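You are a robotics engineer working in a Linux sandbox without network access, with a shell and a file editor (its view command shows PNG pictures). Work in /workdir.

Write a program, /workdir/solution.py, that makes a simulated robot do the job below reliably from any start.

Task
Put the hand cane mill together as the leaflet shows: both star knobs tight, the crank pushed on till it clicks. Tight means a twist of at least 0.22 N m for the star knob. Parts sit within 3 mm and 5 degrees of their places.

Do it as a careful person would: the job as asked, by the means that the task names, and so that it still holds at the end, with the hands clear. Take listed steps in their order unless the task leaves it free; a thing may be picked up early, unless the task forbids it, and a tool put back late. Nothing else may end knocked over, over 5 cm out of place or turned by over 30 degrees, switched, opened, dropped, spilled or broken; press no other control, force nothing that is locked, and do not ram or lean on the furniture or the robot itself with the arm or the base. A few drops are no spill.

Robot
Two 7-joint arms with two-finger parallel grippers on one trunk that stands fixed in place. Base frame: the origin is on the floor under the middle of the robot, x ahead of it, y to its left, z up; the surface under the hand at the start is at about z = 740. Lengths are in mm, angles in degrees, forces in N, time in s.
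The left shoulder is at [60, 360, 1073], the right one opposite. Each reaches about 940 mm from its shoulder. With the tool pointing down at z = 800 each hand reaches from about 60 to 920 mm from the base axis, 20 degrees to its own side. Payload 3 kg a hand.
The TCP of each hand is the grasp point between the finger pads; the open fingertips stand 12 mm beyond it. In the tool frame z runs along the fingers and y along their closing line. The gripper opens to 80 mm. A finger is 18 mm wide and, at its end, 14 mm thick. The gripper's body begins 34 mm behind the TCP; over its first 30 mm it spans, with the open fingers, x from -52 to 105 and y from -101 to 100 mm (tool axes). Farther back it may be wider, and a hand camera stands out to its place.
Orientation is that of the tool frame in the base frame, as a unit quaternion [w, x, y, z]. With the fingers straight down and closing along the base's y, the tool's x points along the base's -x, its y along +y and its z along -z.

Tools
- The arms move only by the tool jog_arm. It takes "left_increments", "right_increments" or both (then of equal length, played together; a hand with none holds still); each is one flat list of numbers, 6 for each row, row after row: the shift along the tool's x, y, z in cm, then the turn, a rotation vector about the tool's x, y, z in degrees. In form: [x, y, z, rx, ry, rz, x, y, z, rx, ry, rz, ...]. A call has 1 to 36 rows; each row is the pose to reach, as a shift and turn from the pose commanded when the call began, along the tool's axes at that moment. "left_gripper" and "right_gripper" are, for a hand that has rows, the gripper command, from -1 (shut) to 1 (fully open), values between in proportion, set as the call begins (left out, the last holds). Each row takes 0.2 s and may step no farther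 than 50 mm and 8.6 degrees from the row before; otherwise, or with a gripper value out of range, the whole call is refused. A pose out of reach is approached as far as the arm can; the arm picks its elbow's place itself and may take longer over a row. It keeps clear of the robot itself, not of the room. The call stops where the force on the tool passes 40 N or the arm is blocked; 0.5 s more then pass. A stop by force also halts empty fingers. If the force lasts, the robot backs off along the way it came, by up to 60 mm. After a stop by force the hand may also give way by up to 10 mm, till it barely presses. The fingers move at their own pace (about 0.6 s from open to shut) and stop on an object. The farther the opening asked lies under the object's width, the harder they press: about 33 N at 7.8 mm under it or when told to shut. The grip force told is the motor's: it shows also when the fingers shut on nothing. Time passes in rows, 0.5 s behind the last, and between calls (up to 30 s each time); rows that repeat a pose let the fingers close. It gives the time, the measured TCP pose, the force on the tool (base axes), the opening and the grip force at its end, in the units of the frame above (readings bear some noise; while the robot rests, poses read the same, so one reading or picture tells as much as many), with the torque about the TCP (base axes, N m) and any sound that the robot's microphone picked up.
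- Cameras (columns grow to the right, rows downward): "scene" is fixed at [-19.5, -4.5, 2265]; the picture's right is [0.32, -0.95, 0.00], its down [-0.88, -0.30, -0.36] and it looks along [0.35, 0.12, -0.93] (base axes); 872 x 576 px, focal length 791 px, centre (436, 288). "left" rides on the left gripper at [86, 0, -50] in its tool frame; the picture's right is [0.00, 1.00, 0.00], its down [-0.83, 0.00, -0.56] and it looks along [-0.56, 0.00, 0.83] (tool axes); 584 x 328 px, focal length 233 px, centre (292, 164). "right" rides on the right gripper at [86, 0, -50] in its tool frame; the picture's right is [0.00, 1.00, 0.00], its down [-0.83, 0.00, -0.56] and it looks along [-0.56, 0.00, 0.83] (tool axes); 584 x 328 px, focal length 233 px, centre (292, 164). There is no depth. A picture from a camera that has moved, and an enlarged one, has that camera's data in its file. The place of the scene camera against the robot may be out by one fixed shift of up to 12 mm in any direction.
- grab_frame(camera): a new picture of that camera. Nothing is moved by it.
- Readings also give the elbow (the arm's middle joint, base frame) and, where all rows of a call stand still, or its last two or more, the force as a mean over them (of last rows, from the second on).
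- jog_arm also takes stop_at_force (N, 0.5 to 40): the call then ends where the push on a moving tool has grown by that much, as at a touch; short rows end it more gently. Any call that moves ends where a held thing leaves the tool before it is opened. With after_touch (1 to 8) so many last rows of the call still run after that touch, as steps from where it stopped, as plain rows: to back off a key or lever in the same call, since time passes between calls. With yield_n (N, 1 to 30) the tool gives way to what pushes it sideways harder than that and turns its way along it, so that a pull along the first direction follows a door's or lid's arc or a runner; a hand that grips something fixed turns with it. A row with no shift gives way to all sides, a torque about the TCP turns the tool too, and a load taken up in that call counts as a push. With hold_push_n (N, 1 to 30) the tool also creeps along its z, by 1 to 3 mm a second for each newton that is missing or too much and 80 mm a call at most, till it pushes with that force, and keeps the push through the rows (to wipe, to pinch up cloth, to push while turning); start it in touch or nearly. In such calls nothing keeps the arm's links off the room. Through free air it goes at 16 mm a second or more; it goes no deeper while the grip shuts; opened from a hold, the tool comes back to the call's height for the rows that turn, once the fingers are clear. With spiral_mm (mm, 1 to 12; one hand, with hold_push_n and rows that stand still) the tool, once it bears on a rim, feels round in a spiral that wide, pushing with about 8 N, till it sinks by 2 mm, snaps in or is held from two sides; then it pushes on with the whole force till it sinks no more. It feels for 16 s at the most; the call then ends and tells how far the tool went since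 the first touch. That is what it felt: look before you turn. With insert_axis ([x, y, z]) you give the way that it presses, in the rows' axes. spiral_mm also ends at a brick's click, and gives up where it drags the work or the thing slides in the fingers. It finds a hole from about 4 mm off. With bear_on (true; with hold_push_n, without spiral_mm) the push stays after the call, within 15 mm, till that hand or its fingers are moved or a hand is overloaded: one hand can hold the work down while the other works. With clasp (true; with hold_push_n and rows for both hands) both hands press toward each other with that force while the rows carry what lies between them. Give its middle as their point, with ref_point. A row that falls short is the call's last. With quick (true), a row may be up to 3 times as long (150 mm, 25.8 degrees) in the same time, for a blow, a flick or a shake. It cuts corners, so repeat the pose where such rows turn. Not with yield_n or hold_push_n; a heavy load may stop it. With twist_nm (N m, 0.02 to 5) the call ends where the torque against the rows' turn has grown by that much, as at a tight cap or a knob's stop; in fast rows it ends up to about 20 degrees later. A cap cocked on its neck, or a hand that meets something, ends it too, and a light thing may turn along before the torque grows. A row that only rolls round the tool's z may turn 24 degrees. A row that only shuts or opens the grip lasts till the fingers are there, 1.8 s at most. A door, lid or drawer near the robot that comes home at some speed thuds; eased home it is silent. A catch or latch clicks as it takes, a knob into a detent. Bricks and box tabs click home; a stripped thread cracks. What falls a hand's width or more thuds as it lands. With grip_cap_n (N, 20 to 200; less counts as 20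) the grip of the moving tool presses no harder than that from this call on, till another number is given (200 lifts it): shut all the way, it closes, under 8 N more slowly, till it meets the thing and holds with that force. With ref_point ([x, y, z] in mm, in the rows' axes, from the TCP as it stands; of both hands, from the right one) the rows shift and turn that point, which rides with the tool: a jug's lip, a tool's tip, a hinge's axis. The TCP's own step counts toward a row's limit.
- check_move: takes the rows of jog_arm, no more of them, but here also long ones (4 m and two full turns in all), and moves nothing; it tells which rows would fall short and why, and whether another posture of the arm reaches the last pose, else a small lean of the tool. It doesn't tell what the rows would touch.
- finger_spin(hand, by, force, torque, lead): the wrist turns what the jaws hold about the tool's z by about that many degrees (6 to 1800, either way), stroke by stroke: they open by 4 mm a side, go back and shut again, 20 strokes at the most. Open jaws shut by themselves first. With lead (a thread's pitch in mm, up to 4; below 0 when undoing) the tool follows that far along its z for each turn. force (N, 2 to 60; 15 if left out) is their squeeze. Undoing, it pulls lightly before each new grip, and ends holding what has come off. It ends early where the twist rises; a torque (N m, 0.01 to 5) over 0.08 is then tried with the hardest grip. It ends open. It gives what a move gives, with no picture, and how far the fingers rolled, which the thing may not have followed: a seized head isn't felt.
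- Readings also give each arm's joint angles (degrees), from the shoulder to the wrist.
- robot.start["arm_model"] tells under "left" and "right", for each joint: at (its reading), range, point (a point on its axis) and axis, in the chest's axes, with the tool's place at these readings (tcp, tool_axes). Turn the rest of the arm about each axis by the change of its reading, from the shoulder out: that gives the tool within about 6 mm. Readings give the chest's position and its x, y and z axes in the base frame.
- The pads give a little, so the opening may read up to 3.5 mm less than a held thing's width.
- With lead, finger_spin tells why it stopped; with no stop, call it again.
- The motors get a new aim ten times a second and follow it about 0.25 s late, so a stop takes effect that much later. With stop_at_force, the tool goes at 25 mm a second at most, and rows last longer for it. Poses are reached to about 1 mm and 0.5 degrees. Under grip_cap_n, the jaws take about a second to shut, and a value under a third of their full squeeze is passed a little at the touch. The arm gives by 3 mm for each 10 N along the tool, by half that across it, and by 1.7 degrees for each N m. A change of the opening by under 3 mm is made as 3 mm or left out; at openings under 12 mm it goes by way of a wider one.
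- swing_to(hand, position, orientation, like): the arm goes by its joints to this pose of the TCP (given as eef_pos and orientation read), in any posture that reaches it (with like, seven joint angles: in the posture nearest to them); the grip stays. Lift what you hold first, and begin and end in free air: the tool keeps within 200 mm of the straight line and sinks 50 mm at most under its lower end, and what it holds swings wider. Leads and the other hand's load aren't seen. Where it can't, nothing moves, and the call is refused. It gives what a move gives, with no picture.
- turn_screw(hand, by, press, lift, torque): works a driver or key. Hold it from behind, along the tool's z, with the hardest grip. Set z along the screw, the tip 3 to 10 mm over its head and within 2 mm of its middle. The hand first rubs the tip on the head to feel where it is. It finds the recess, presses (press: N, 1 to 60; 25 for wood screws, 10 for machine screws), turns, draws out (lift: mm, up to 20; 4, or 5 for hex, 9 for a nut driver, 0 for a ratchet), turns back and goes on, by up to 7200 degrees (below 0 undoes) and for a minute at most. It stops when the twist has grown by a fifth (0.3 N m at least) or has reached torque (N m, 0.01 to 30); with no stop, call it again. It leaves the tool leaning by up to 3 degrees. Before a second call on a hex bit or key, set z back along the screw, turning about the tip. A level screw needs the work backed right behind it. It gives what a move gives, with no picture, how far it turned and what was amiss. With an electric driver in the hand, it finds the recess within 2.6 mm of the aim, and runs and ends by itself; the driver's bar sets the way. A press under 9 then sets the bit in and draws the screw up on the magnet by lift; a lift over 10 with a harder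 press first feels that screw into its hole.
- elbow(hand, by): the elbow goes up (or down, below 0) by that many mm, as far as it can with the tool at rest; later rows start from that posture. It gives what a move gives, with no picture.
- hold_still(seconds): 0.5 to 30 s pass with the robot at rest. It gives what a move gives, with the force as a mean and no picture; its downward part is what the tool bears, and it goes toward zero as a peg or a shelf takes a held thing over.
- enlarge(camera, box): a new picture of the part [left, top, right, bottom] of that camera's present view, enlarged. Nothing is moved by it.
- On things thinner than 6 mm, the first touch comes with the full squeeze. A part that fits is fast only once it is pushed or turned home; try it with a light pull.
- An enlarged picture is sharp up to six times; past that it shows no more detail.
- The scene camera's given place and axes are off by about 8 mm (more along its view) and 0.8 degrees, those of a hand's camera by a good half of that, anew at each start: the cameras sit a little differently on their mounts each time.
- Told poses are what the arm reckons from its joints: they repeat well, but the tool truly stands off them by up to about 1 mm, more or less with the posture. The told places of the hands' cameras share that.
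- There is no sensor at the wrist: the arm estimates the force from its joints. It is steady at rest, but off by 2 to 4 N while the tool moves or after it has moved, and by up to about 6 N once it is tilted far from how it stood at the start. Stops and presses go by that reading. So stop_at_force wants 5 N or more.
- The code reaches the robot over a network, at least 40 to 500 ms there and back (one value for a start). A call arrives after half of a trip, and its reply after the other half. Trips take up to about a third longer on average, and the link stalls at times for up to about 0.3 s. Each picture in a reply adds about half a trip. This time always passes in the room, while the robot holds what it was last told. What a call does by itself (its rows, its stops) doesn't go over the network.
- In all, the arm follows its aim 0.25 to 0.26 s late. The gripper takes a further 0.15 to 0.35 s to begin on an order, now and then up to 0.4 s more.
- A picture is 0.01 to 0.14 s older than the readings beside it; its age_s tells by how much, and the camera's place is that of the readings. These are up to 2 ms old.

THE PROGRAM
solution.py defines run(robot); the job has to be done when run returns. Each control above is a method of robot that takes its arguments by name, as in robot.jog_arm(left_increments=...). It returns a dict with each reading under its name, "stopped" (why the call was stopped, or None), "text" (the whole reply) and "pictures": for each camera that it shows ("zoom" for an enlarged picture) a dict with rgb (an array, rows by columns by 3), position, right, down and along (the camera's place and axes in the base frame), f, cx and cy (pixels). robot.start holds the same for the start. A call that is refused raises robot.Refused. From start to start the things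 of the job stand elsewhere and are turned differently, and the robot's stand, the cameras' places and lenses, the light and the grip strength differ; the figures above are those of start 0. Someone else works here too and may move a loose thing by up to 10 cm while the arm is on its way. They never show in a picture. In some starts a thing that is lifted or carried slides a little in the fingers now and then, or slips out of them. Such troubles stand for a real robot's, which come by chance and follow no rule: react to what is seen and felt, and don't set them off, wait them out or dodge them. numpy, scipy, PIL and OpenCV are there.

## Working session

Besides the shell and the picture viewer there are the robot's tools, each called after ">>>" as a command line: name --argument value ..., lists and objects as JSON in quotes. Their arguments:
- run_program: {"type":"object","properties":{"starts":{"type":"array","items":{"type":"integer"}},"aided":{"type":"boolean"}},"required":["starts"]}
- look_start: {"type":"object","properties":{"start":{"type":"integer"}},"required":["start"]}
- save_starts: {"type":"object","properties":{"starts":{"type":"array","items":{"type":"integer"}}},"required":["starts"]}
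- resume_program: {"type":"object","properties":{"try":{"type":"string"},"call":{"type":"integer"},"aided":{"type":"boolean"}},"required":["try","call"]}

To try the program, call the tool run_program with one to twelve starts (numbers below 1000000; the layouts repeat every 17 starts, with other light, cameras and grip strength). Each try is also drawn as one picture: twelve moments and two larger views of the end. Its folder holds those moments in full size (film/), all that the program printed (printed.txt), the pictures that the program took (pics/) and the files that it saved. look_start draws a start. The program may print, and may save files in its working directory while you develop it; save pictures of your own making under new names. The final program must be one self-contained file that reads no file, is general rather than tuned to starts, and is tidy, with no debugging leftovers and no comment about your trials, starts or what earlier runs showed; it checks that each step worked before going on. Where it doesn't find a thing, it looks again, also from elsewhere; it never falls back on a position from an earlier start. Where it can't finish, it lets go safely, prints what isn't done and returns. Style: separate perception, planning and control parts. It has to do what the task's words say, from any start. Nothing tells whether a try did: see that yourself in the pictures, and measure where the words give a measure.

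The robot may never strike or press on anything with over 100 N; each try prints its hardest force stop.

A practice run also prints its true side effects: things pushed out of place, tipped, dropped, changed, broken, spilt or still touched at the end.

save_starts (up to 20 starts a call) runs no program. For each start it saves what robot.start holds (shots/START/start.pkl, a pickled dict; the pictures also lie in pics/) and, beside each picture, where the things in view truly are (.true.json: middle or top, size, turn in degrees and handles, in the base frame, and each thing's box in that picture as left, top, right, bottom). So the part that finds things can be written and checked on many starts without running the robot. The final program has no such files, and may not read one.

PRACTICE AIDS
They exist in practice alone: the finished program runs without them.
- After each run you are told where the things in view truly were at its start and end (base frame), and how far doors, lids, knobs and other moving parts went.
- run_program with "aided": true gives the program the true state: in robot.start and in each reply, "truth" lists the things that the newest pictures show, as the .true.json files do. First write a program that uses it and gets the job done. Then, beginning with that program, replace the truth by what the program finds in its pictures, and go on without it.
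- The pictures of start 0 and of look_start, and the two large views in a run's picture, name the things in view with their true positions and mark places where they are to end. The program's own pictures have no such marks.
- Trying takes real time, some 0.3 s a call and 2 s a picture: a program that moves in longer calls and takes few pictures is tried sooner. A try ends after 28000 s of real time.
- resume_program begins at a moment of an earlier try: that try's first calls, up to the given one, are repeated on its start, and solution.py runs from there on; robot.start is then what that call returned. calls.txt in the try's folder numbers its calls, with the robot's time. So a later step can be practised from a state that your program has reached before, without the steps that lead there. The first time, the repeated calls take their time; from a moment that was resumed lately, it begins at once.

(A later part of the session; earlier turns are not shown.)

>>> run_program --starts '[829981,420589,962432,535445,905248,960313,862428,726515,168305,654767,413471,859043]'

```text
start 829981: the program ran to its end; ended at 1482 s after 614 calls; force stops 0; side effects: none; picture: runs/063_start829981/film.png
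truly, at the start (base frame, mm): juice pan middle [439.0, 226.0, 752.0], turned 17.0 degrees; pulp sieve middle [685.0, 520.0, 750.0], turned -71.0 degrees; low bearing block middle [506.0, -106.0, 749.0], turned 118.0 degrees; tall bearing block middle [634.0, -236.0, 764.0], turned 61.0 degrees; pinned bearing block middle [535.0, -452.0, 755.0], turned -138.0 degrees; rubber buffer middle [803.0, -204.0, 748.0], turned 17.0 degrees; low bearing block middle [773.0, -128.0, 749.0], turned -68.0 degrees; tall bearing block middle [625.0, -120.0, 764.0], turned -142.0 degrees; pinned bearing block middle [800.0, 49.0, 755.0], turned 168.0 degrees; rubber buffer middle [498.0, -183.0, 748.0], turned -122.0 degrees; short roller middle [639.0, 290.0, 776.0], turned 6.0 degrees; long roller middle [724.0, 285.0, 776.0], turned 6.0 degrees; bridge plate middle [739.0, -2.0, 759.0], turned -88.0 degrees; gear cover middle [697.0, 120.0, 811.0], turned -14.0 degrees; star knob middle [664.0, -53.0, 754.0], turned -121.0 degrees; star knob middle [487.0, -307.0, 754.0], turned 146.0 degrees
truly, at the end (base frame, mm): juice pan middle [577.0, 53.0, 762.0], turned 92.0 degrees; pulp sieve middle [577.0, 53.0, 772.0], turned 92.0 degrees; low bearing block middle [580.0, -7.0, 803.0], turned -88.0 degrees; tall bearing block middle [580.0, -7.0, 836.0], turned 92.0 degrees; pinned bearing block middle [580.0, -7.0, 876.0], turned -88.0 degrees; rubber buffer middle [580.0, -7.0, 887.0], turned 19.0 degrees; tall bearing block middle [574.0, 110.0, 836.0], turned -88.0 degrees; pinned bearing block middle [574.0, 110.0, 876.0], turned -88.0 degrees; rubber buffer middle [574.0, 110.0, 887.0], turned -15.0 degrees; short roller middle [577.0, 62.0, 812.0], turned 2.0 degrees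; long roller middle [577.0, 50.0, 861.0], turned -177.0 degrees; bridge plate middle [577.0, 52.0, 901.0], turned -88.0 degrees; gear cover middle [574.0, 143.0, 821.0], turned -88.0 degrees; star knob middle [596.0, 110.0, 920.0], turned -135.0 degrees; star knob middle [558.0, -8.0, 920.0], turned 170.0 degrees; crank middle [583.0, -74.0, 817.0], turned 4.0 degrees
The mill is put together.

start 420589: the program ran to its end; ended at 1290 s after 570 calls; force stops 0; side effects: none; picture: runs/063_start420589/film.png
truly, at the start (base frame, mm): juice pan middle [546.0, 269.0, 752.0], turned -69.0 degrees; pulp sieve middle [474.0, 387.0, 750.0], turned -85.0 degrees; low bearing block middle [485.0, 59.0, 749.0], turned 5.0 degrees; tall bearing block middle [506.0, -277.0, 764.0], turned -45.0 degrees; pinned bearing block middle [671.0, -440.0, 755.0], turned 43.0 degrees; rubber buffer middle [493.0, 2.0, 748.0], turned 26.0 degrees; low bearing block middle [490.0, -92.0, 749.0], turned 122.0 degrees; tall bearing block middle [739.0, -182.0, 764.0], turned -143.0 degrees; pinned bearing block middle [891.0, -159.0, 755.0], turned -176.0 degrees; rubber buffer middle [628.0, -374.0, 748.0], turned 65.0 degrees; short roller middle [701.0, 362.0, 776.0], turned -12.0 degrees; long roller middle [781.0, 331.0, 776.0], turned -12.0 degrees; bridge plate middle [770.0, 140.0, 759.0], turned -102.0 degrees; gear cover middle [457.0, 508.0, 811.0], turned -103.0 degrees; star knob middle [729.0, 0.0, 754.0], turned 120.0 degrees; star knob middle [666.0, -112.0, 754.0], turned 4.0 degrees
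truly, at the end (base frame, mm): juice pan middle [607.0, 74.0, 762.0], turned -88.0 degrees; pulp sieve middle [608.0, 74.0, 772.0], turned 92.0 degrees; tall bearing block middle [610.0, 16.0, 836.0], turned 92.0 degrees; pinned bearing block middle [610.0, 16.0, 876.0], turned 92.0 degrees; rubber buffer middle [607.0, 132.0, 887.0], turned 43.0 degrees; low bearing block middle [610.0, 16.0, 803.0], turned -88.0 degrees; pinned bearing block middle [606.0, 132.0, 876.0], turned 92.0 degrees; rubber buffer middle [610.0, 16.0, 887.0], turned 6.0 degrees; short roller middle [607.0, 84.0, 812.0], turned 2.0 degrees; long roller middle [608.0, 73.0, 861.0], turned -178.0 degrees; bridge plate middle [608.0, 74.0, 901.0], turned -88.0 degrees; gear cover middle [605.0, 166.0, 821.0], turned -88.0 degrees; star knob middle [627.0, 132.0, 920.0], turned -140.0 degrees; star knob middle [589.0, 15.0, 920.0], turned -14.0 degrees; crank middle [612.0, -51.0, 817.0], turned 3.0 degrees
The mill is put together.

start 962432: the program ran to its end; ended at 1459 s after 544 calls; force stops 0; side effects: none; picture: runs/063_start962432/film.png
truly, at the start (base frame, mm): juice pan middle [398.0, 271.0, 752.0], turned -67.0 degrees; pulp sieve middle [525.0, 490.0, 750.0], turned 11.0 degrees; low bearing block middle [656.0, -175.0, 749.0], turned 47.0 degrees; tall bearing block middle [543.0, -222.0, 764.0], turned 18.0 degrees; pinned bearing block middle [360.0, -144.0, 755.0], turned 116.0 degrees; rubber buffer middle [805.0, -303.0, 748.0], turned -51.0 degrees; low bearing block middle [443.0, -181.0, 749.0], turned 35.0 degrees; tall bearing block middle [551.0, -135.0, 764.0], turned 140.0 degrees; pinned bearing block middle [639.0, -277.0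, 755.0], turned -28.0 degrees; rubber buffer middle [395.0, -296.0, 748.0], turned -148.0 degrees; short roller middle [652.0, 421.0, 776.0], turned -6.0 degrees; long roller middle [734.0, 399.0, 776.0], turned -6.0 degrees; bridge plate middle [709.0, 27.0, 759.0], turned -56.0 degrees; gear cover middle [635.0, 685.0, 811.0], turned 179.0 degrees; star knob middle [604.0, 9.0, 754.0], turned -177.0 degrees; star knob middle [528.0, -322.0, 754.0], turned 68.0 degrees
truly, at the end (base frame, mm): juice pan middle [564.0, 145.0, 762.0], turned -92.0 degrees; pulp sieve middle [564.0, 145.0, 772.0], turned -92.0 degrees; pinned bearing block middle [563.0, 87.0, 876.0], turned -93.0 degrees; rubber buffer middle [567.0, 204.0, 887.0], turned 156.0 degrees; low bearing block middle [562.0, 87.0, 803.0], turned 87.0 degrees; tall bearing block middle [563.0, 87.0, 836.0], turned -92.0 degrees; pinned bearing block middle [568.0, 204.0, 876.0], turned 87.0 degrees; rubber buffer middle [563.0, 87.0, 887.0], turned -86.0 degrees; short roller middle [565.0, 156.0, 812.0], turned -2.0 degrees; long roller middle [565.0, 144.0, 861.0], turned 178.0 degrees; bridge plate middle [564.0, 145.0, 901.0], turned -92.0 degrees; gear cover middle [568.0, 237.0, 821.0], turned -93.0 degrees; star knob middle [589.0, 202.0, 920.0], turned 149.0 degrees; star knob middle [541.0, 88.0, 920.0], turned 109.0 degrees; crank middle [560.0, 19.0, 817.0], turned -2.0 degrees
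The mill is put together.

start 535445: the program ran to its end; ended at 1552 s after 658 calls; force stops 0; side effects: none; picture: runs/063_start535445/film.png
truly, at the start (base frame, mm): juice pan middle [414.0, 269.0, 752.0], turned -110.0 degrees; pulp sieve middle [524.0, 557.0, 750.0], turned -109.0 degrees; low bearing block middle [407.0, -380.0, 749.0], turned 155.0 degrees; tall bearing block middle [508.0, -318.0, 764.0], turned 133.0 degrees; pinned bearing block middle [710.0, -59.0, 755.0], turned -171.0 degrees; rubber buffer middle [773.0, -371.0, 748.0], turned -1.0 degrees; low bearing block middle [619.0, -66.0, 749.0], turned -69.0 degrees; tall bearing block middle [416.0, -295.0, 764.0], turned -125.0 degrees; pinned bearing block middle [352.0, 65.0, 755.0], turned -173.0 degrees; rubber buffer middle [472.0, -380.0, 748.0], turned -83.0 degrees; short roller middle [627.0, 377.0, 776.0], turned 17.0 degrees; long roller middle [711.0, 389.0, 776.0], turned 17.0 degrees; bridge plate middle [688.0, 102.0, 759.0], turned -78.0 degrees; gear cover middle [641.0, 560.0, 811.0], turned -5.0 degrees; star knob middle [389.0, -102.0, 754.0], turned -178.0 degrees; star knob middle [775.0, -299.0, 754.0], turned -74.0 degrees
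truly, at the end (base frame, mm): juice pan middle [548.0, 87.0, 762.0], turned -93.0 degrees; pulp sieve middle [549.0, 87.0, 772.0], turned 86.0 degrees; tall bearing block middle [552.0, 146.0, 836.0], turned -93.0 degrees; pinned bearing block middle [552.0, 146.0, 876.0], turned -94.0 degrees; rubber buffer middle [552.0, 146.0, 887.0], turned -174.0 degrees; low bearing block middle [545.0, 30.0, 803.0], turned -94.0 degrees; tall bearing block middle [545.0, 30.0, 836.0], turned -93.0 degrees; pinned bearing block middle [545.0, 29.0, 876.0], turned 86.0 degrees; rubber buffer middle [546.0, 29.0, 887.0], turned -72.0 degrees; short roller middle [550.0, 99.0, 812.0], turned -4.0 degrees; long roller middle [549.0, 86.0, 861.0], turned 177.0 degrees; bridge plate middle [549.0, 88.0, 901.0], turned -94.0 degrees; gear cover middle [554.0, 180.0, 821.0], turned -94.0 degrees; star knob middle [524.0, 31.0, 920.0], turned 162.0 degrees; star knob middle [574.0, 144.0, 920.0], turned -81.0 degrees; crank middle [541.0, -39.0, 817.0], turned -2.0 degrees
The mill is put together.

start 905248: the program ran to its end; ended at 1561 s after 683 calls; force stops 0; side effects: none; picture: runs/063_start905248/film.png
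truly, at the start (base frame, mm): juice pan middle [463.0, 275.0, 752.0], turned 17.0 degrees; pulp sieve middle [478.0, 526.0, 750.0], turned -120.0 degrees; low bearing block middle [718.0, 139.0, 749.0], turned 67.0 degrees; tall bearing block middle [675.0, 36.0, 764.0], turned -3.0 degrees; pinned bearing block middle [865.0, 225.0, 755.0], turned 16.0 degrees; rubber buffer middle [507.0, -330.0, 748.0], turned -33.0 degrees; low bearing block middle [725.0, -47.0, 749.0], turned 37.0 degrees; tall bearing block middle [586.0, -8.0, 764.0], turned 124.0 degrees; pinned bearing block middle [500.0, 48.0, 755.0], turned -91.0 degrees; rubber buffer middle [825.0, -124.0, 748.0], turned 73.0 degrees; short roller middle [716.0, 403.0, 776.0], turned -1.0 degrees; long roller middle [799.0, 389.0, 776.0], turned -1.0 degrees; bridge plate middle [777.0, 80.0, 759.0], turned -96.0 degrees; gear cover middle [838.0, 571.0, 811.0], turned -144.0 degrees; star knob middle [405.0, 124.0, 754.0], turned 3.0 degrees; star knob middle [705.0, -106.0, 754.0], turned -10.0 degrees
truly, at the end (base frame, mm): juice pan middle [623.0, 154.0, 762.0], turned -93.0 degrees; pulp sieve middle [623.0, 154.0, 772.0], turned -92.0 degrees; tall bearing block middle [618.0, 97.0, 836.0], turned 85.0 degrees; pinned bearing block middle [629.0, 213.0, 876.0], turned -95.0 degrees; rubber buffer middle [619.0, 97.0, 887.0], turned -23.0 degrees; low bearing block middle [618.0, 97.0, 803.0], turned -95.0 degrees; pinned bearing block middle [618.0, 97.0, 876.0], turned -96.0 degrees; rubber buffer middle [630.0, 213.0, 887.0], turned -133.0 degrees; short roller middle [625.0, 165.0, 812.0], turned -6.0 degrees; long roller middle [623.0, 154.0, 861.0], turned 174.0 degrees; bridge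 plate middle [624.0, 155.0, 901.0], turned -96.0 degrees; gear cover middle [632.0, 247.0, 821.0], turned -96.0 degrees; star knob middle [650.0, 211.0, 920.0], turned 33.0 degrees; star knob middle [597.0, 99.0, 920.0], turned -22.0 degrees; crank middle [612.0, 30.0, 817.0], turned -5.0 degrees
The mill is put together.

start 960313: the program ran to its end; ended at 1268 s after 546 calls; force stops 0; side effects: none; picture: runs/063_start960313/film.png
truly, at the start (base frame, mm): juice pan middle [355.0, 92.0, 752.0], turned -100.0 degrees; pulp sieve middle [699.0, 691.0, 750.0], turned 119.0 degrees; low bearing block middle [416.0, 286.0, 749.0], turned -148.0 degrees; tall bearing block middle [520.0, 62.0, 764.0], turned -121.0 degrees; pinned bearing block middle [437.0, -145.0, 755.0], turned -140.0 degrees; rubber buffer middle [770.0, -267.0, 748.0], turned 6.0 degrees; low bearing block middle [690.0, -298.0, 749.0], turned 11.0 degrees; tall bearing block middle [511.0, -70.0, 764.0], turned -82.0 degrees; pinned bearing block middle [672.0, 2.0, 755.0], turned -128.0 degrees; rubber buffer middle [711.0, -63.0, 748.0], turned -178.0 degrees; short roller middle [658.0, 440.0, 776.0], turned 11.0 degrees; long roller middle [743.0, 443.0, 776.0], turned 11.0 degrees; bridge plate middle [709.0, 127.0, 759.0], turned -102.0 degrees; gear cover middle [389.0, 418.0, 811.0], turned 13.0 degrees; star knob middle [542.0, -226.0, 754.0], turned 87.0 degrees; star knob middle [594.0, 35.0, 754.0], turned -92.0 degrees
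truly, at the end (base frame, mm): juice pan middle [549.0, 203.0, 762.0], turned -93.0 degrees; pulp sieve middle [550.0, 204.0, 772.0], turned 87.0 degrees; pinned bearing block middle [553.0, 262.0, 876.0], turned -93.0 degrees; rubber buffer middle [547.0, 147.0, 887.0], turned 168.0 degrees; low bearing block middle [547.0, 146.0, 803.0], turned -93.0 degrees; tall bearing block middle [547.0, 146.0, 836.0], turned 87.0 degrees; pinned bearing block middle [547.0, 146.0, 876.0], turned -93.0 degrees; rubber buffer middle [552.0, 263.0, 887.0], turned -106.0 degrees; short roller middle [550.0, 214.0, 812.0], turned -3.0 degrees; long roller middle [550.0, 202.0, 861.0], turned 177.0 degrees; bridge plate middle [550.0, 204.0, 901.0], turned -93.0 degrees; gear cover middle [555.0, 296.0, 821.0], turned -93.0 degrees; star knob middle [574.0, 261.0, 920.0], turned 162.0 degrees; star knob middle [526.0, 147.0, 920.0], turned -146.0 degrees; crank middle [544.0, 77.0, 817.0], turned -2.0 degrees
The mill is put together.

start 862428: the program ran to its end; ended at 1438 s after 586 calls; force stops 0; side effects: none; picture: runs/063_start862428/film.png
truly, at the start (base frame, mm): juice pan middle [342.0, 282.0, 752.0], turned 118.0 degrees; pulp sieve middle [375.0, 444.0, 750.0], turned 60.0 degrees; low bearing block middle [634.0, -34.0, 749.0], turned -81.0 degrees; tall bearing block middle [492.0, -130.0, 764.0], turned 108.0 degrees; pinned bearing block middle [411.0, 114.0, 755.0], turned -169.0 degrees; rubber buffer middle [546.0, -139.0, 748.0], turned 92.0 degrees; low bearing block middle [507.0, -20.0, 749.0], turned -120.0 degrees; tall bearing block middle [608.0, -118.0, 764.0], turned -156.0 degrees; pinned bearing block middle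 [506.0, -353.0, 755.0], turned 80.0 degrees; rubber buffer middle [821.0, -197.0, 748.0], turned -139.0 degrees; short roller middle [532.0, 328.0, 776.0], turned -4.0 degrees; long roller middle [615.0, 309.0, 776.0], turned -4.0 degrees; bridge plate middle [688.0, 80.0, 759.0], turned -88.0 degrees; gear cover middle [722.0, 432.0, 811.0], turned -164.0 degrees; star knob middle [427.0, -407.0, 754.0], turned -103.0 degrees; star knob middle [701.0, -171.0, 754.0], turned -49.0 degrees
truly, at the end (base frame, mm): juice pan middle [528.0, 80.0, 762.0], turned 91.0 degrees; pulp sieve middle [527.0, 80.0, 772.0], turned 91.0 degrees; low bearing block middle [529.0, 23.0, 803.0], turned -88.0 degrees; tall bearing block middle [529.0, 23.0, 836.0], turned -89.0 degrees; pinned bearing block middle [527.0, 140.0, 876.0], turned 91.0 degrees; rubber buffer middle [528.0, 23.0, 887.0], turned -163.0 degrees; tall bearing block middle [527.0, 140.0, 836.0], turned -89.0 degrees; pinned bearing block middle [529.0, 23.0, 876.0], turned 91.0 degrees; rubber buffer middle [526.0, 140.0, 887.0], turned -20.0 degrees; short roller middle [528.0, 92.0, 812.0], turned 1.0 degrees; long roller middle [527.0, 79.0, 861.0], turned -179.0 degrees; bridge plate middle [528.0, 81.0, 901.0], turned -89.0 degrees; gear cover middle [527.0, 174.0, 821.0], turned -89.0 degrees; star knob middle [507.0, 23.0, 920.0], turned -19.0 degrees; star knob middle [548.0, 140.0, 920.0], turned -15.0 degrees; crank middle [530.0, -45.0, 817.0], turned 2.0 degrees
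The mill is put together.

start 726515: the program ran to its end; ended at 1510 s after 609 calls; force stops 0; side effects: none; picture: runs/063_start726515/film.png
truly, at the start (base frame, mm): juice pan middle [408.0, 289.0, 752.0], turned 3.0 degrees; pulp sieve middle [606.0, 702.0, 750.0], turned -82.0 degrees; low bearing block middle [453.0, -258.0, 749.0], turned 125.0 degrees; tall bearing block middle [732.0, -252.0, 764.0], turned 23.0 degrees; pinned bearing block middle [561.0, 38.0, 755.0], turned -115.0 degrees; rubber buffer middle [581.0, -163.0, 748.0], turned 174.0 degrees; low bearing block middle [351.0, 24.0, 749.0], turned -108.0 degrees; tall bearing block middle [520.0, -68.0, 764.0], turned -108.0 degrees; pinned bearing block middle [458.0, 160.0, 755.0], turned 131.0 degrees; rubber buffer middle [802.0, 2.0, 748.0], turned -73.0 degrees; short roller middle [611.0, 478.0, 776.0], turned -28.0 degrees; long roller middle [679.0, 428.0, 776.0], turned -28.0 degrees; bridge plate middle [703.0, 83.0, 759.0], turned -75.0 degrees; gear cover middle [833.0, 609.0, 811.0], turned 28.0 degrees; star knob middle [622.0, 98.0, 754.0], turned -5.0 degrees; star knob middle [424.0, -144.0, 754.0], turned 83.0 degrees
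truly, at the end (base frame, mm): juice pan middle [586.0, 233.0, 762.0], turned -90.0 degrees; pulp sieve middle [586.0, 233.0, 772.0], turned -90.0 degrees; tall bearing block middle [586.0, 175.0, 836.0], turned -90.0 degrees; rubber buffer middle [585.0, 175.0, 887.0], turned -68.0 degrees; low bearing block middle [586.0, 176.0, 803.0], turned 89.0 degrees; tall bearing block middle [586.0, 292.0, 836.0], turned -90.0 degrees; pinned bearing block middle [586.0, 175.0, 876.0], turned -90.0 degrees; short roller middle [586.0, 244.0, 812.0], turned 0.0 degrees; long roller middle [586.0, 232.0, 861.0], turned 180.0 degrees; bridge plate middle [586.0, 233.0, 901.0], turned -90.0 degrees; gear cover middle [586.0, 326.0, 821.0], turned -91.0 degrees; star knob middle [565.0, 176.0, 920.0], turned -21.0 degrees; star knob middle [608.0, 292.0, 920.0], turned 160.0 degrees; crank middle [586.0, 108.0, 817.0], turned 0.0 degrees
The mill is put together.

start 168305: the program ran to its end; ended at 1430 s after 611 calls; force stops 0; side effects: none; picture: runs/063_start168305/film.png
truly, at the start (base frame, mm): juice pan middle [407.0, 314.0, 752.0], turned 125.0 degrees; pulp sieve middle [537.0, 515.0, 750.0], turned 32.0 degrees; low bearing block middle [528.0, -3.0, 749.0], turned -8.0 degrees; tall bearing block middle [675.0, -38.0, 764.0], turned 178.0 degrees; pinned bearing block middle [710.0, 65.0, 755.0], turned 165.0 degrees; rubber buffer middle [631.0, 29.0, 748.0], turned 145.0 degrees; low bearing block middle [604.0, -65.0, 749.0], turned 88.0 degrees; tall bearing block middle [867.0, -307.0, 764.0], turned 164.0 degrees; pinned bearing block middle [452.0, 177.0, 755.0], turned 9.0 degrees; rubber buffer middle [456.0, -191.0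, 748.0], turned -116.0 degrees; short roller middle [694.0, 396.0, 776.0], turned 21.0 degrees; long roller middle [777.0, 413.0, 776.0], turned 21.0 degrees; bridge plate middle [794.0, 143.0, 759.0], turned -73.0 degrees; gear cover middle [721.0, 572.0, 811.0], turned -115.0 degrees; star knob middle [844.0, -8.0, 754.0], turned 26.0 degrees; star knob middle [480.0, -253.0, 754.0], turned -118.0 degrees
truly, at the end (base frame, mm): juice pan middle [622.0, 179.0, 762.0], turned 94.0 degrees; pulp sieve middle [622.0, 178.0, 772.0], turned -86.0 degrees; low bearing block middle [626.0, 122.0, 803.0], turned 94.0 degrees; tall bearing block middle [627.0, 121.0, 836.0], turned 94.0 degrees; rubber buffer middle [626.0, 123.0, 887.0], turned 104.0 degrees; pinned bearing block middle [626.0, 122.0, 876.0], turned -86.0 degrees; short roller middle [621.0, 190.0, 812.0], turned 4.0 degrees; long roller middle [622.0, 178.0, 861.0], turned -176.0 degrees; bridge plate middle [622.0, 179.0, 901.0], turned -86.0 degrees; gear cover middle [616.0, 271.0, 821.0], turned -86.0 degrees; star knob middle [639.0, 239.0, 920.0], turned -75.0 degrees; star knob middle [605.0, 120.0, 920.0], turned -130.0 degrees; crank middle [631.0, 54.0, 817.0], turned 173.0 degrees
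The mill is put together.

start 654767: the program ran to its end; ended at 1350 s after 582 calls; force stops 0; side effects: none; picture: runs/063_start654767/film.png
truly, at the start (base frame, mm): juice pan middle [501.0, 329.0, 752.0], turned -150.0 degrees; pulp sieve middle [585.0, 648.0, 750.0], turned -110.0 degrees; low bearing block middle [807.0, -242.0, 749.0], turned -158.0 degrees; tall bearing block middle [402.0, 71.0, 764.0], turned 46.0 degrees; pinned bearing block middle [716.0, -170.0, 755.0], turned -172.0 degrees; rubber buffer middle [553.0, -379.0, 748.0], turned 32.0 degrees; low bearing block middle [522.0, -199.0, 749.0], turned -28.0 degrees; tall bearing block middle [499.0, -127.0, 764.0], turned -150.0 degrees; pinned bearing block middle [452.0, -20.0, 755.0], turned -88.0 degrees; rubber buffer middle [551.0, -314.0, 748.0], turned 133.0 degrees; short roller middle [634.0, 430.0, 776.0], turned -4.0 degrees; long roller middle [716.0, 410.0, 776.0], turned -4.0 degrees; bridge plate middle [706.0, 29.0, 759.0], turned -115.0 degrees; gear cover middle [790.0, 351.0, 811.0], turned -2.0 degrees; star knob middle [425.0, -281.0, 754.0], turned -104.0 degrees; star knob middle [416.0, -90.0, 754.0], turned 121.0 degrees
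truly, at the end (base frame, mm): juice pan middle [552.0, 114.0, 762.0], turned 91.0 degrees; pulp sieve middle [553.0, 113.0, 772.0], turned 91.0 degrees; pinned bearing block middle [555.0, 54.0, 876.0], turned 91.0 degrees; rubber buffer middle [552.0, 171.0, 887.0], turned -163.0 degrees; low bearing block middle [555.0, 55.0, 803.0], turned 91.0 degrees; tall bearing block middle [555.0, 54.0, 836.0], turned -89.0 degrees; pinned bearing block middle [552.0, 171.0, 876.0], turned 91.0 degrees; rubber buffer middle [555.0, 54.0, 887.0], turned 129.0 degrees; short roller middle [553.0, 124.0, 812.0], turned 1.0 degrees; long roller middle [553.0, 111.0, 861.0], turned -179.0 degrees; bridge plate middle [553.0, 113.0, 901.0], turned -89.0 degrees; gear cover middle [551.0, 205.0, 821.0], turned -88.0 degrees; star knob middle [533.0, 54.0, 920.0], turned -79.0 degrees; star knob middle [573.0, 171.0, 920.0], turned 107.0 degrees; crank middle [557.0, -14.0, 817.0], turned 2.0 degrees
The mill is put together.

start 413471: the program ran to its end; ended at 1317 s after 605 calls; force stops 0; side effects: none; picture: runs/063_start413471/film.png
truly, at the start (base frame, mm): juice pan middle [410.0, 290.0, 752.0], turned -122.0 degrees; pulp sieve middle [376.0, 546.0, 750.0], turned 66.0 degrees; low bearing block middle [497.0, 79.0, 749.0], turned -152.0 degrees; tall bearing block middle [849.0, -83.0, 764.0], turned -91.0 degrees; pinned bearing block middle [777.0, 47.0, 755.0], turned -176.0 degrees; rubber buffer middle [490.0, 191.0, 748.0], turned 152.0 degrees; low bearing block middle [502.0, -58.0, 749.0], turned -3.0 degrees; tall bearing block middle [680.0, 59.0, 764.0], turned 14.0 degrees; pinned bearing block middle [390.0, 111.0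, 755.0], turned -161.0 degrees; rubber buffer middle [674.0, 129.0, 748.0], turned 52.0 degrees; short roller middle [637.0, 508.0, 776.0], turned -9.0 degrees; long roller middle [718.0, 482.0, 776.0], turned -9.0 degrees; bridge plate middle [755.0, 226.0, 759.0], turned -101.0 degrees; gear cover middle [800.0, 656.0, 811.0], turned 34.0 degrees; star knob middle [577.0, 71.0, 754.0], turned 137.0 degrees; star knob middle [601.0, -293.0, 754.0], turned -112.0 degrees
truly, at the end (base frame, mm): juice pan middle [580.0, 233.0, 762.0], turned -87.0 degrees; pulp sieve middle [581.0, 232.0, 772.0], turned 94.0 degrees; low bearing block middle [584.0, 175.0, 803.0], turned -87.0 degrees; tall bearing block middle [583.0, 176.0, 836.0], turned 93.0 degrees; pinned bearing block middle [584.0, 175.0, 876.0], turned 93.0 degrees; rubber buffer middle [583.0, 175.0, 887.0], turned -65.0 degrees; short roller middle [579.0, 244.0, 812.0], turned 4.0 degrees; long roller middle [580.0, 231.0, 861.0], turned -177.0 degrees; bridge plate middle [581.0, 233.0, 901.0], turned -87.0 degrees; gear cover middle [575.0, 326.0, 821.0], turned -87.0 degrees; star knob middle [563.0, 174.0, 920.0], turned 167.0 degrees; star knob middle [598.0, 293.0, 920.0], turned -77.0 degrees; crank middle [588.0, 107.0, 817.0], turned 4.0 degrees
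The mill is put together.

start 859043: the program ran to its end; ended at 1430 s after 644 calls; force stops 0; side effects: none; picture: runs/063_start859043/film.png
truly, at the start (base frame, mm): juice pan middle [466.0, 344.0, 752.0], turned 78.0 degrees; pulp sieve middle [484.0, 510.0, 750.0], turned -76.0 degrees; low bearing block middle [681.0, 25.0, 749.0], turned -70.0 degrees; tall bearing block middle [822.0, -72.0, 764.0], turned 76.0 degrees; pinned bearing block middle [435.0, 164.0, 755.0], turned 168.0 degrees; rubber buffer middle [456.0, -301.0, 748.0], turned 136.0 degrees; low bearing block middle [708.0, -80.0, 749.0], turned 96.0 degrees; tall bearing block middle [598.0, -22.0, 764.0], turned 126.0 degrees; pinned bearing block middle [721.0, -176.0, 755.0], turned -91.0 degrees; rubber buffer middle [653.0, -272.0, 748.0], turned 159.0 degrees; short roller middle [613.0, 475.0, 776.0], turned 15.0 degrees; long roller middle [697.0, 485.0, 776.0], turned 15.0 degrees; bridge plate middle [715.0, 196.0, 759.0], turned -66.0 degrees; gear cover middle [704.0, 684.0, 811.0], turned 67.0 degrees; star knob middle [595.0, -359.0, 754.0], turned 80.0 degrees; star knob middle [393.0, -5.0, 754.0], turned -143.0 degrees
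truly, at the end (base frame, mm): juice pan middle [553.0, 167.0, 762.0], turned 93.0 degrees; pulp sieve middle [553.0, 167.0, 772.0], turned -87.0 degrees; low bearing block middle [555.0, 110.0, 803.0], turned 93.0 degrees; pinned bearing block middle [549.0, 227.0, 876.0], turned 93.0 degrees; rubber buffer middle [556.0, 110.0, 887.0], turned -163.0 degrees; tall bearing block middle [555.0, 110.0, 836.0], turned 93.0 degrees; pinned bearing block middle [555.0, 110.0, 876.0], turned -87.0 degrees; rubber buffer middle [549.0, 227.0, 887.0], turned -108.0 degrees; short roller middle [552.0, 179.0, 812.0], turned 3.0 degrees; long roller middle [552.0, 167.0, 861.0], turned -177.0 degrees; bridge plate middle [553.0, 169.0, 901.0], turned -87.0 degrees; gear cover middle [548.0, 261.0, 821.0], turned -87.0 degrees; star knob middle [534.0, 109.0, 920.0], turned 116.0 degrees; star knob middle [571.0, 227.0, 920.0], turned -139.0 degrees; crank middle [559.0, 42.0, 817.0], turned 4.0 degrees
The mill is put together.
```

```bash
cd /workdir; cmp solution.py dev/final_v11.py && cmp solution.py runs/063_start168305/solution.py && echo same; cat runs/063_start168305/printed.txt; ls runs/063_start168305/film; for d in runs/063_start*; do echo -n "$(basename $d) spins $(grep -c finger_spin $d/calls.txt); "; done; echo; grep -nE "^\s*#" solution.py | grep -v "====" | cut -c1-150
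```

```text
same
The mill is put together.
00_0s.png
01_50s.png
02_105s.png
03_183s.png
04_319s.png
05_445s.png
06_567s.png
07_675s.png
08_884s.png
09_1039s.png
10_1357s.png
11_1430s.png
063_start168305 spins 6; 063_start413471 spins 6; 063_start420589 spins 6; 063_start535445 spins 6; 063_start654767 spins 6; 063_start726515 spins 6; 063_start829981 spins 6; 063_start859043 spins 6; 063_start862428 spins 6; 063_start905248 spins 6; 063_start960313 spins 6; 063_start962432 spins 6; 
25:# Geometry
234:# The mill's axes: the origin is on the table midway between the uprights, y runs
235:# along the rollers towards the gears and z is up.
449:# Perception
471:# Each tint from a pixel's redness, yellowness and darkness.
994:# Kinds that look alike go together. The ones that are easiest to tell come first.
1048:    # With a camera that overlooks the table
1099:    # With the near views of a hand camera
1179:# Planning
1326:# The grips with which a part can be put into its seat.
1343:# Further grips, with which a part can be moved to a better place on the table.
1363:# Yet further grips, by an edge or an end, for a large part that has fallen against something.
1850:# Control
2016:# Job
2040:    # Getting about
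2067:    # Finding things
2159:    # Handling parts
2343:    # The steps
```

View /workdir/runs/063_start168305/film.png

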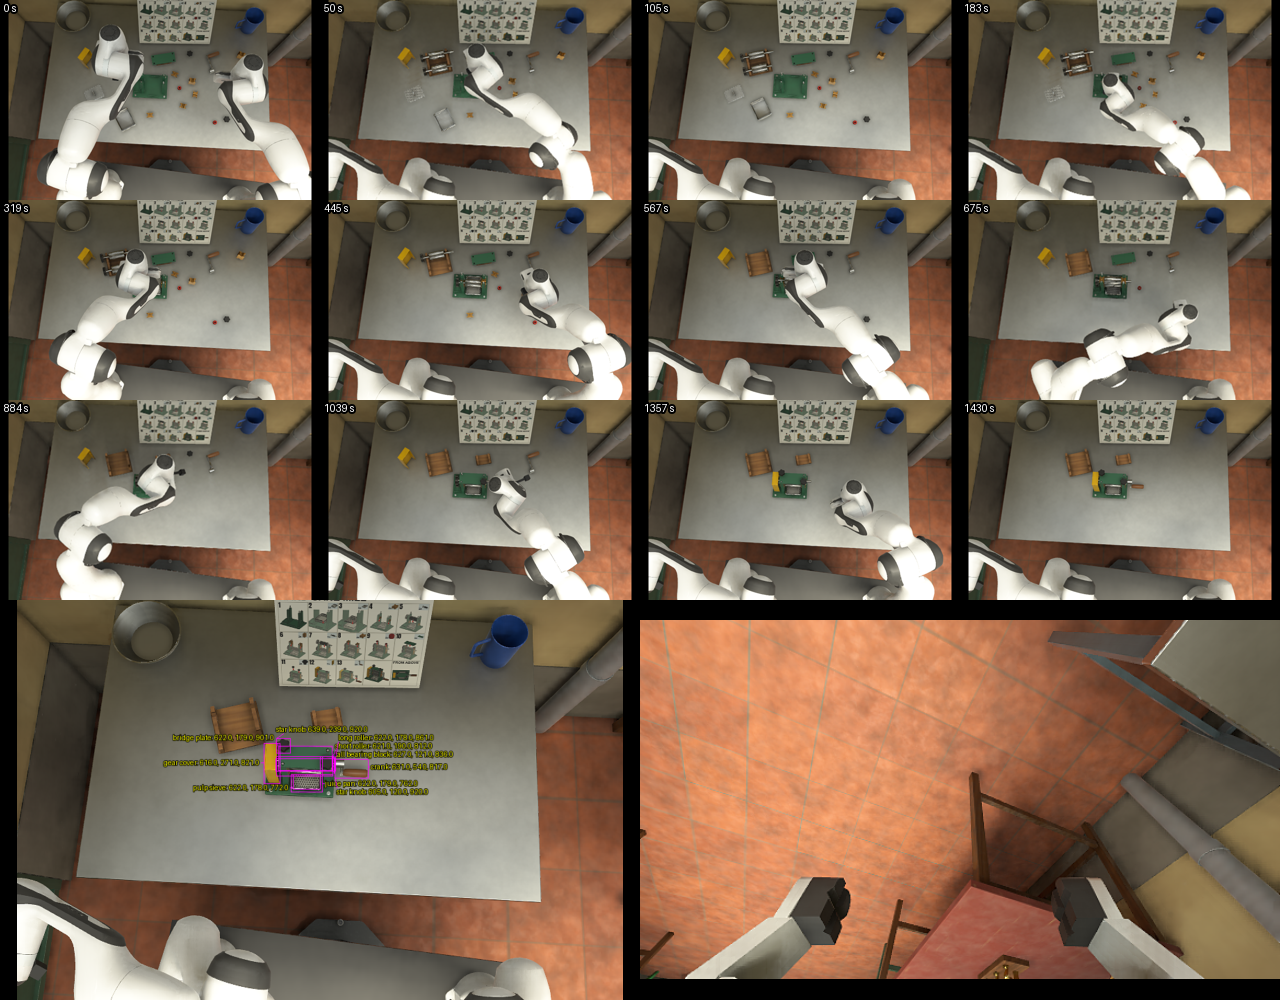

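View /workdir/runs/063_start905248/film.png

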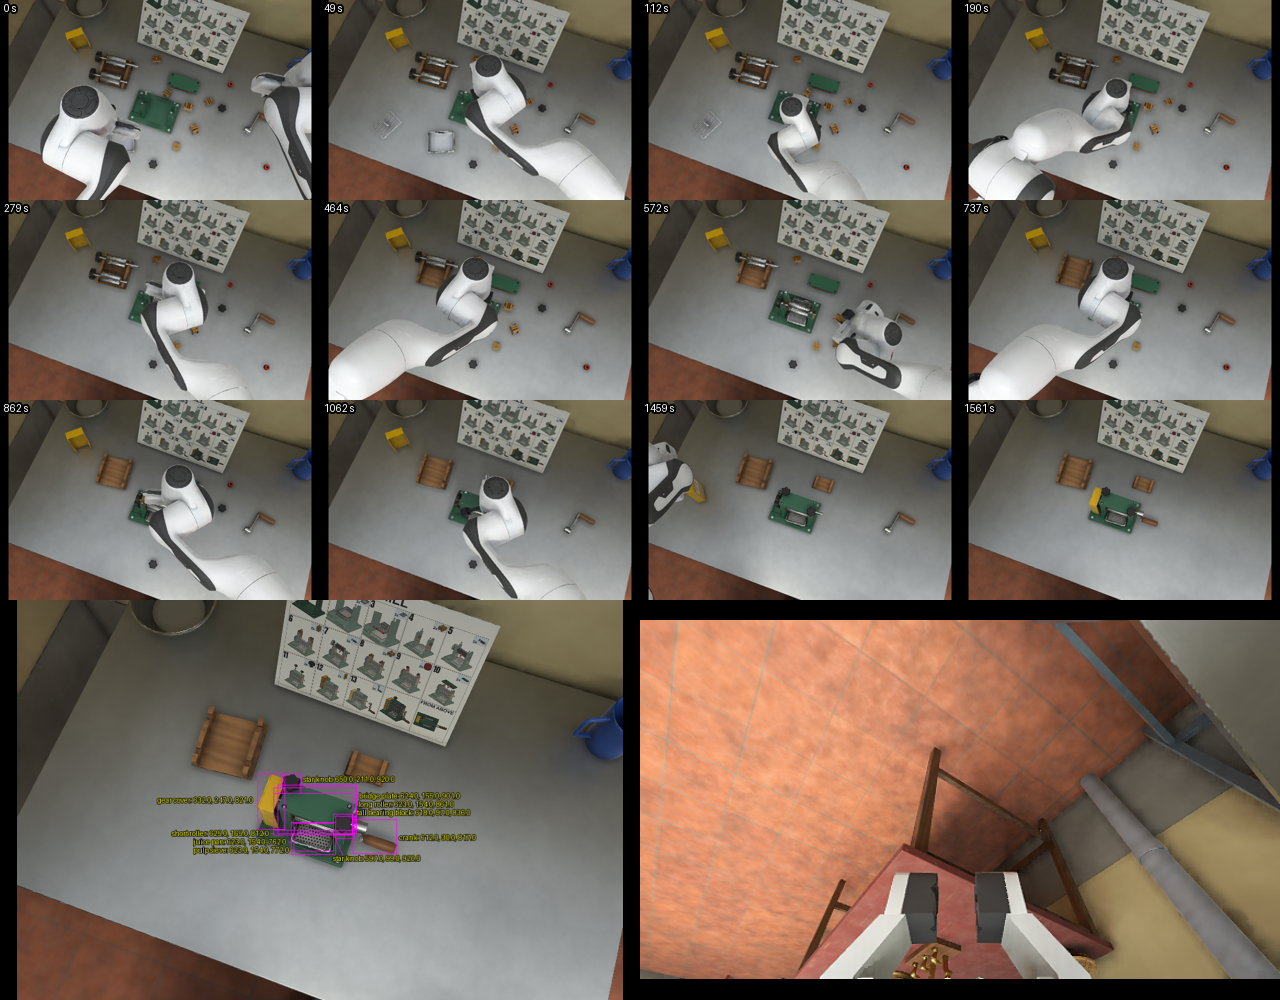

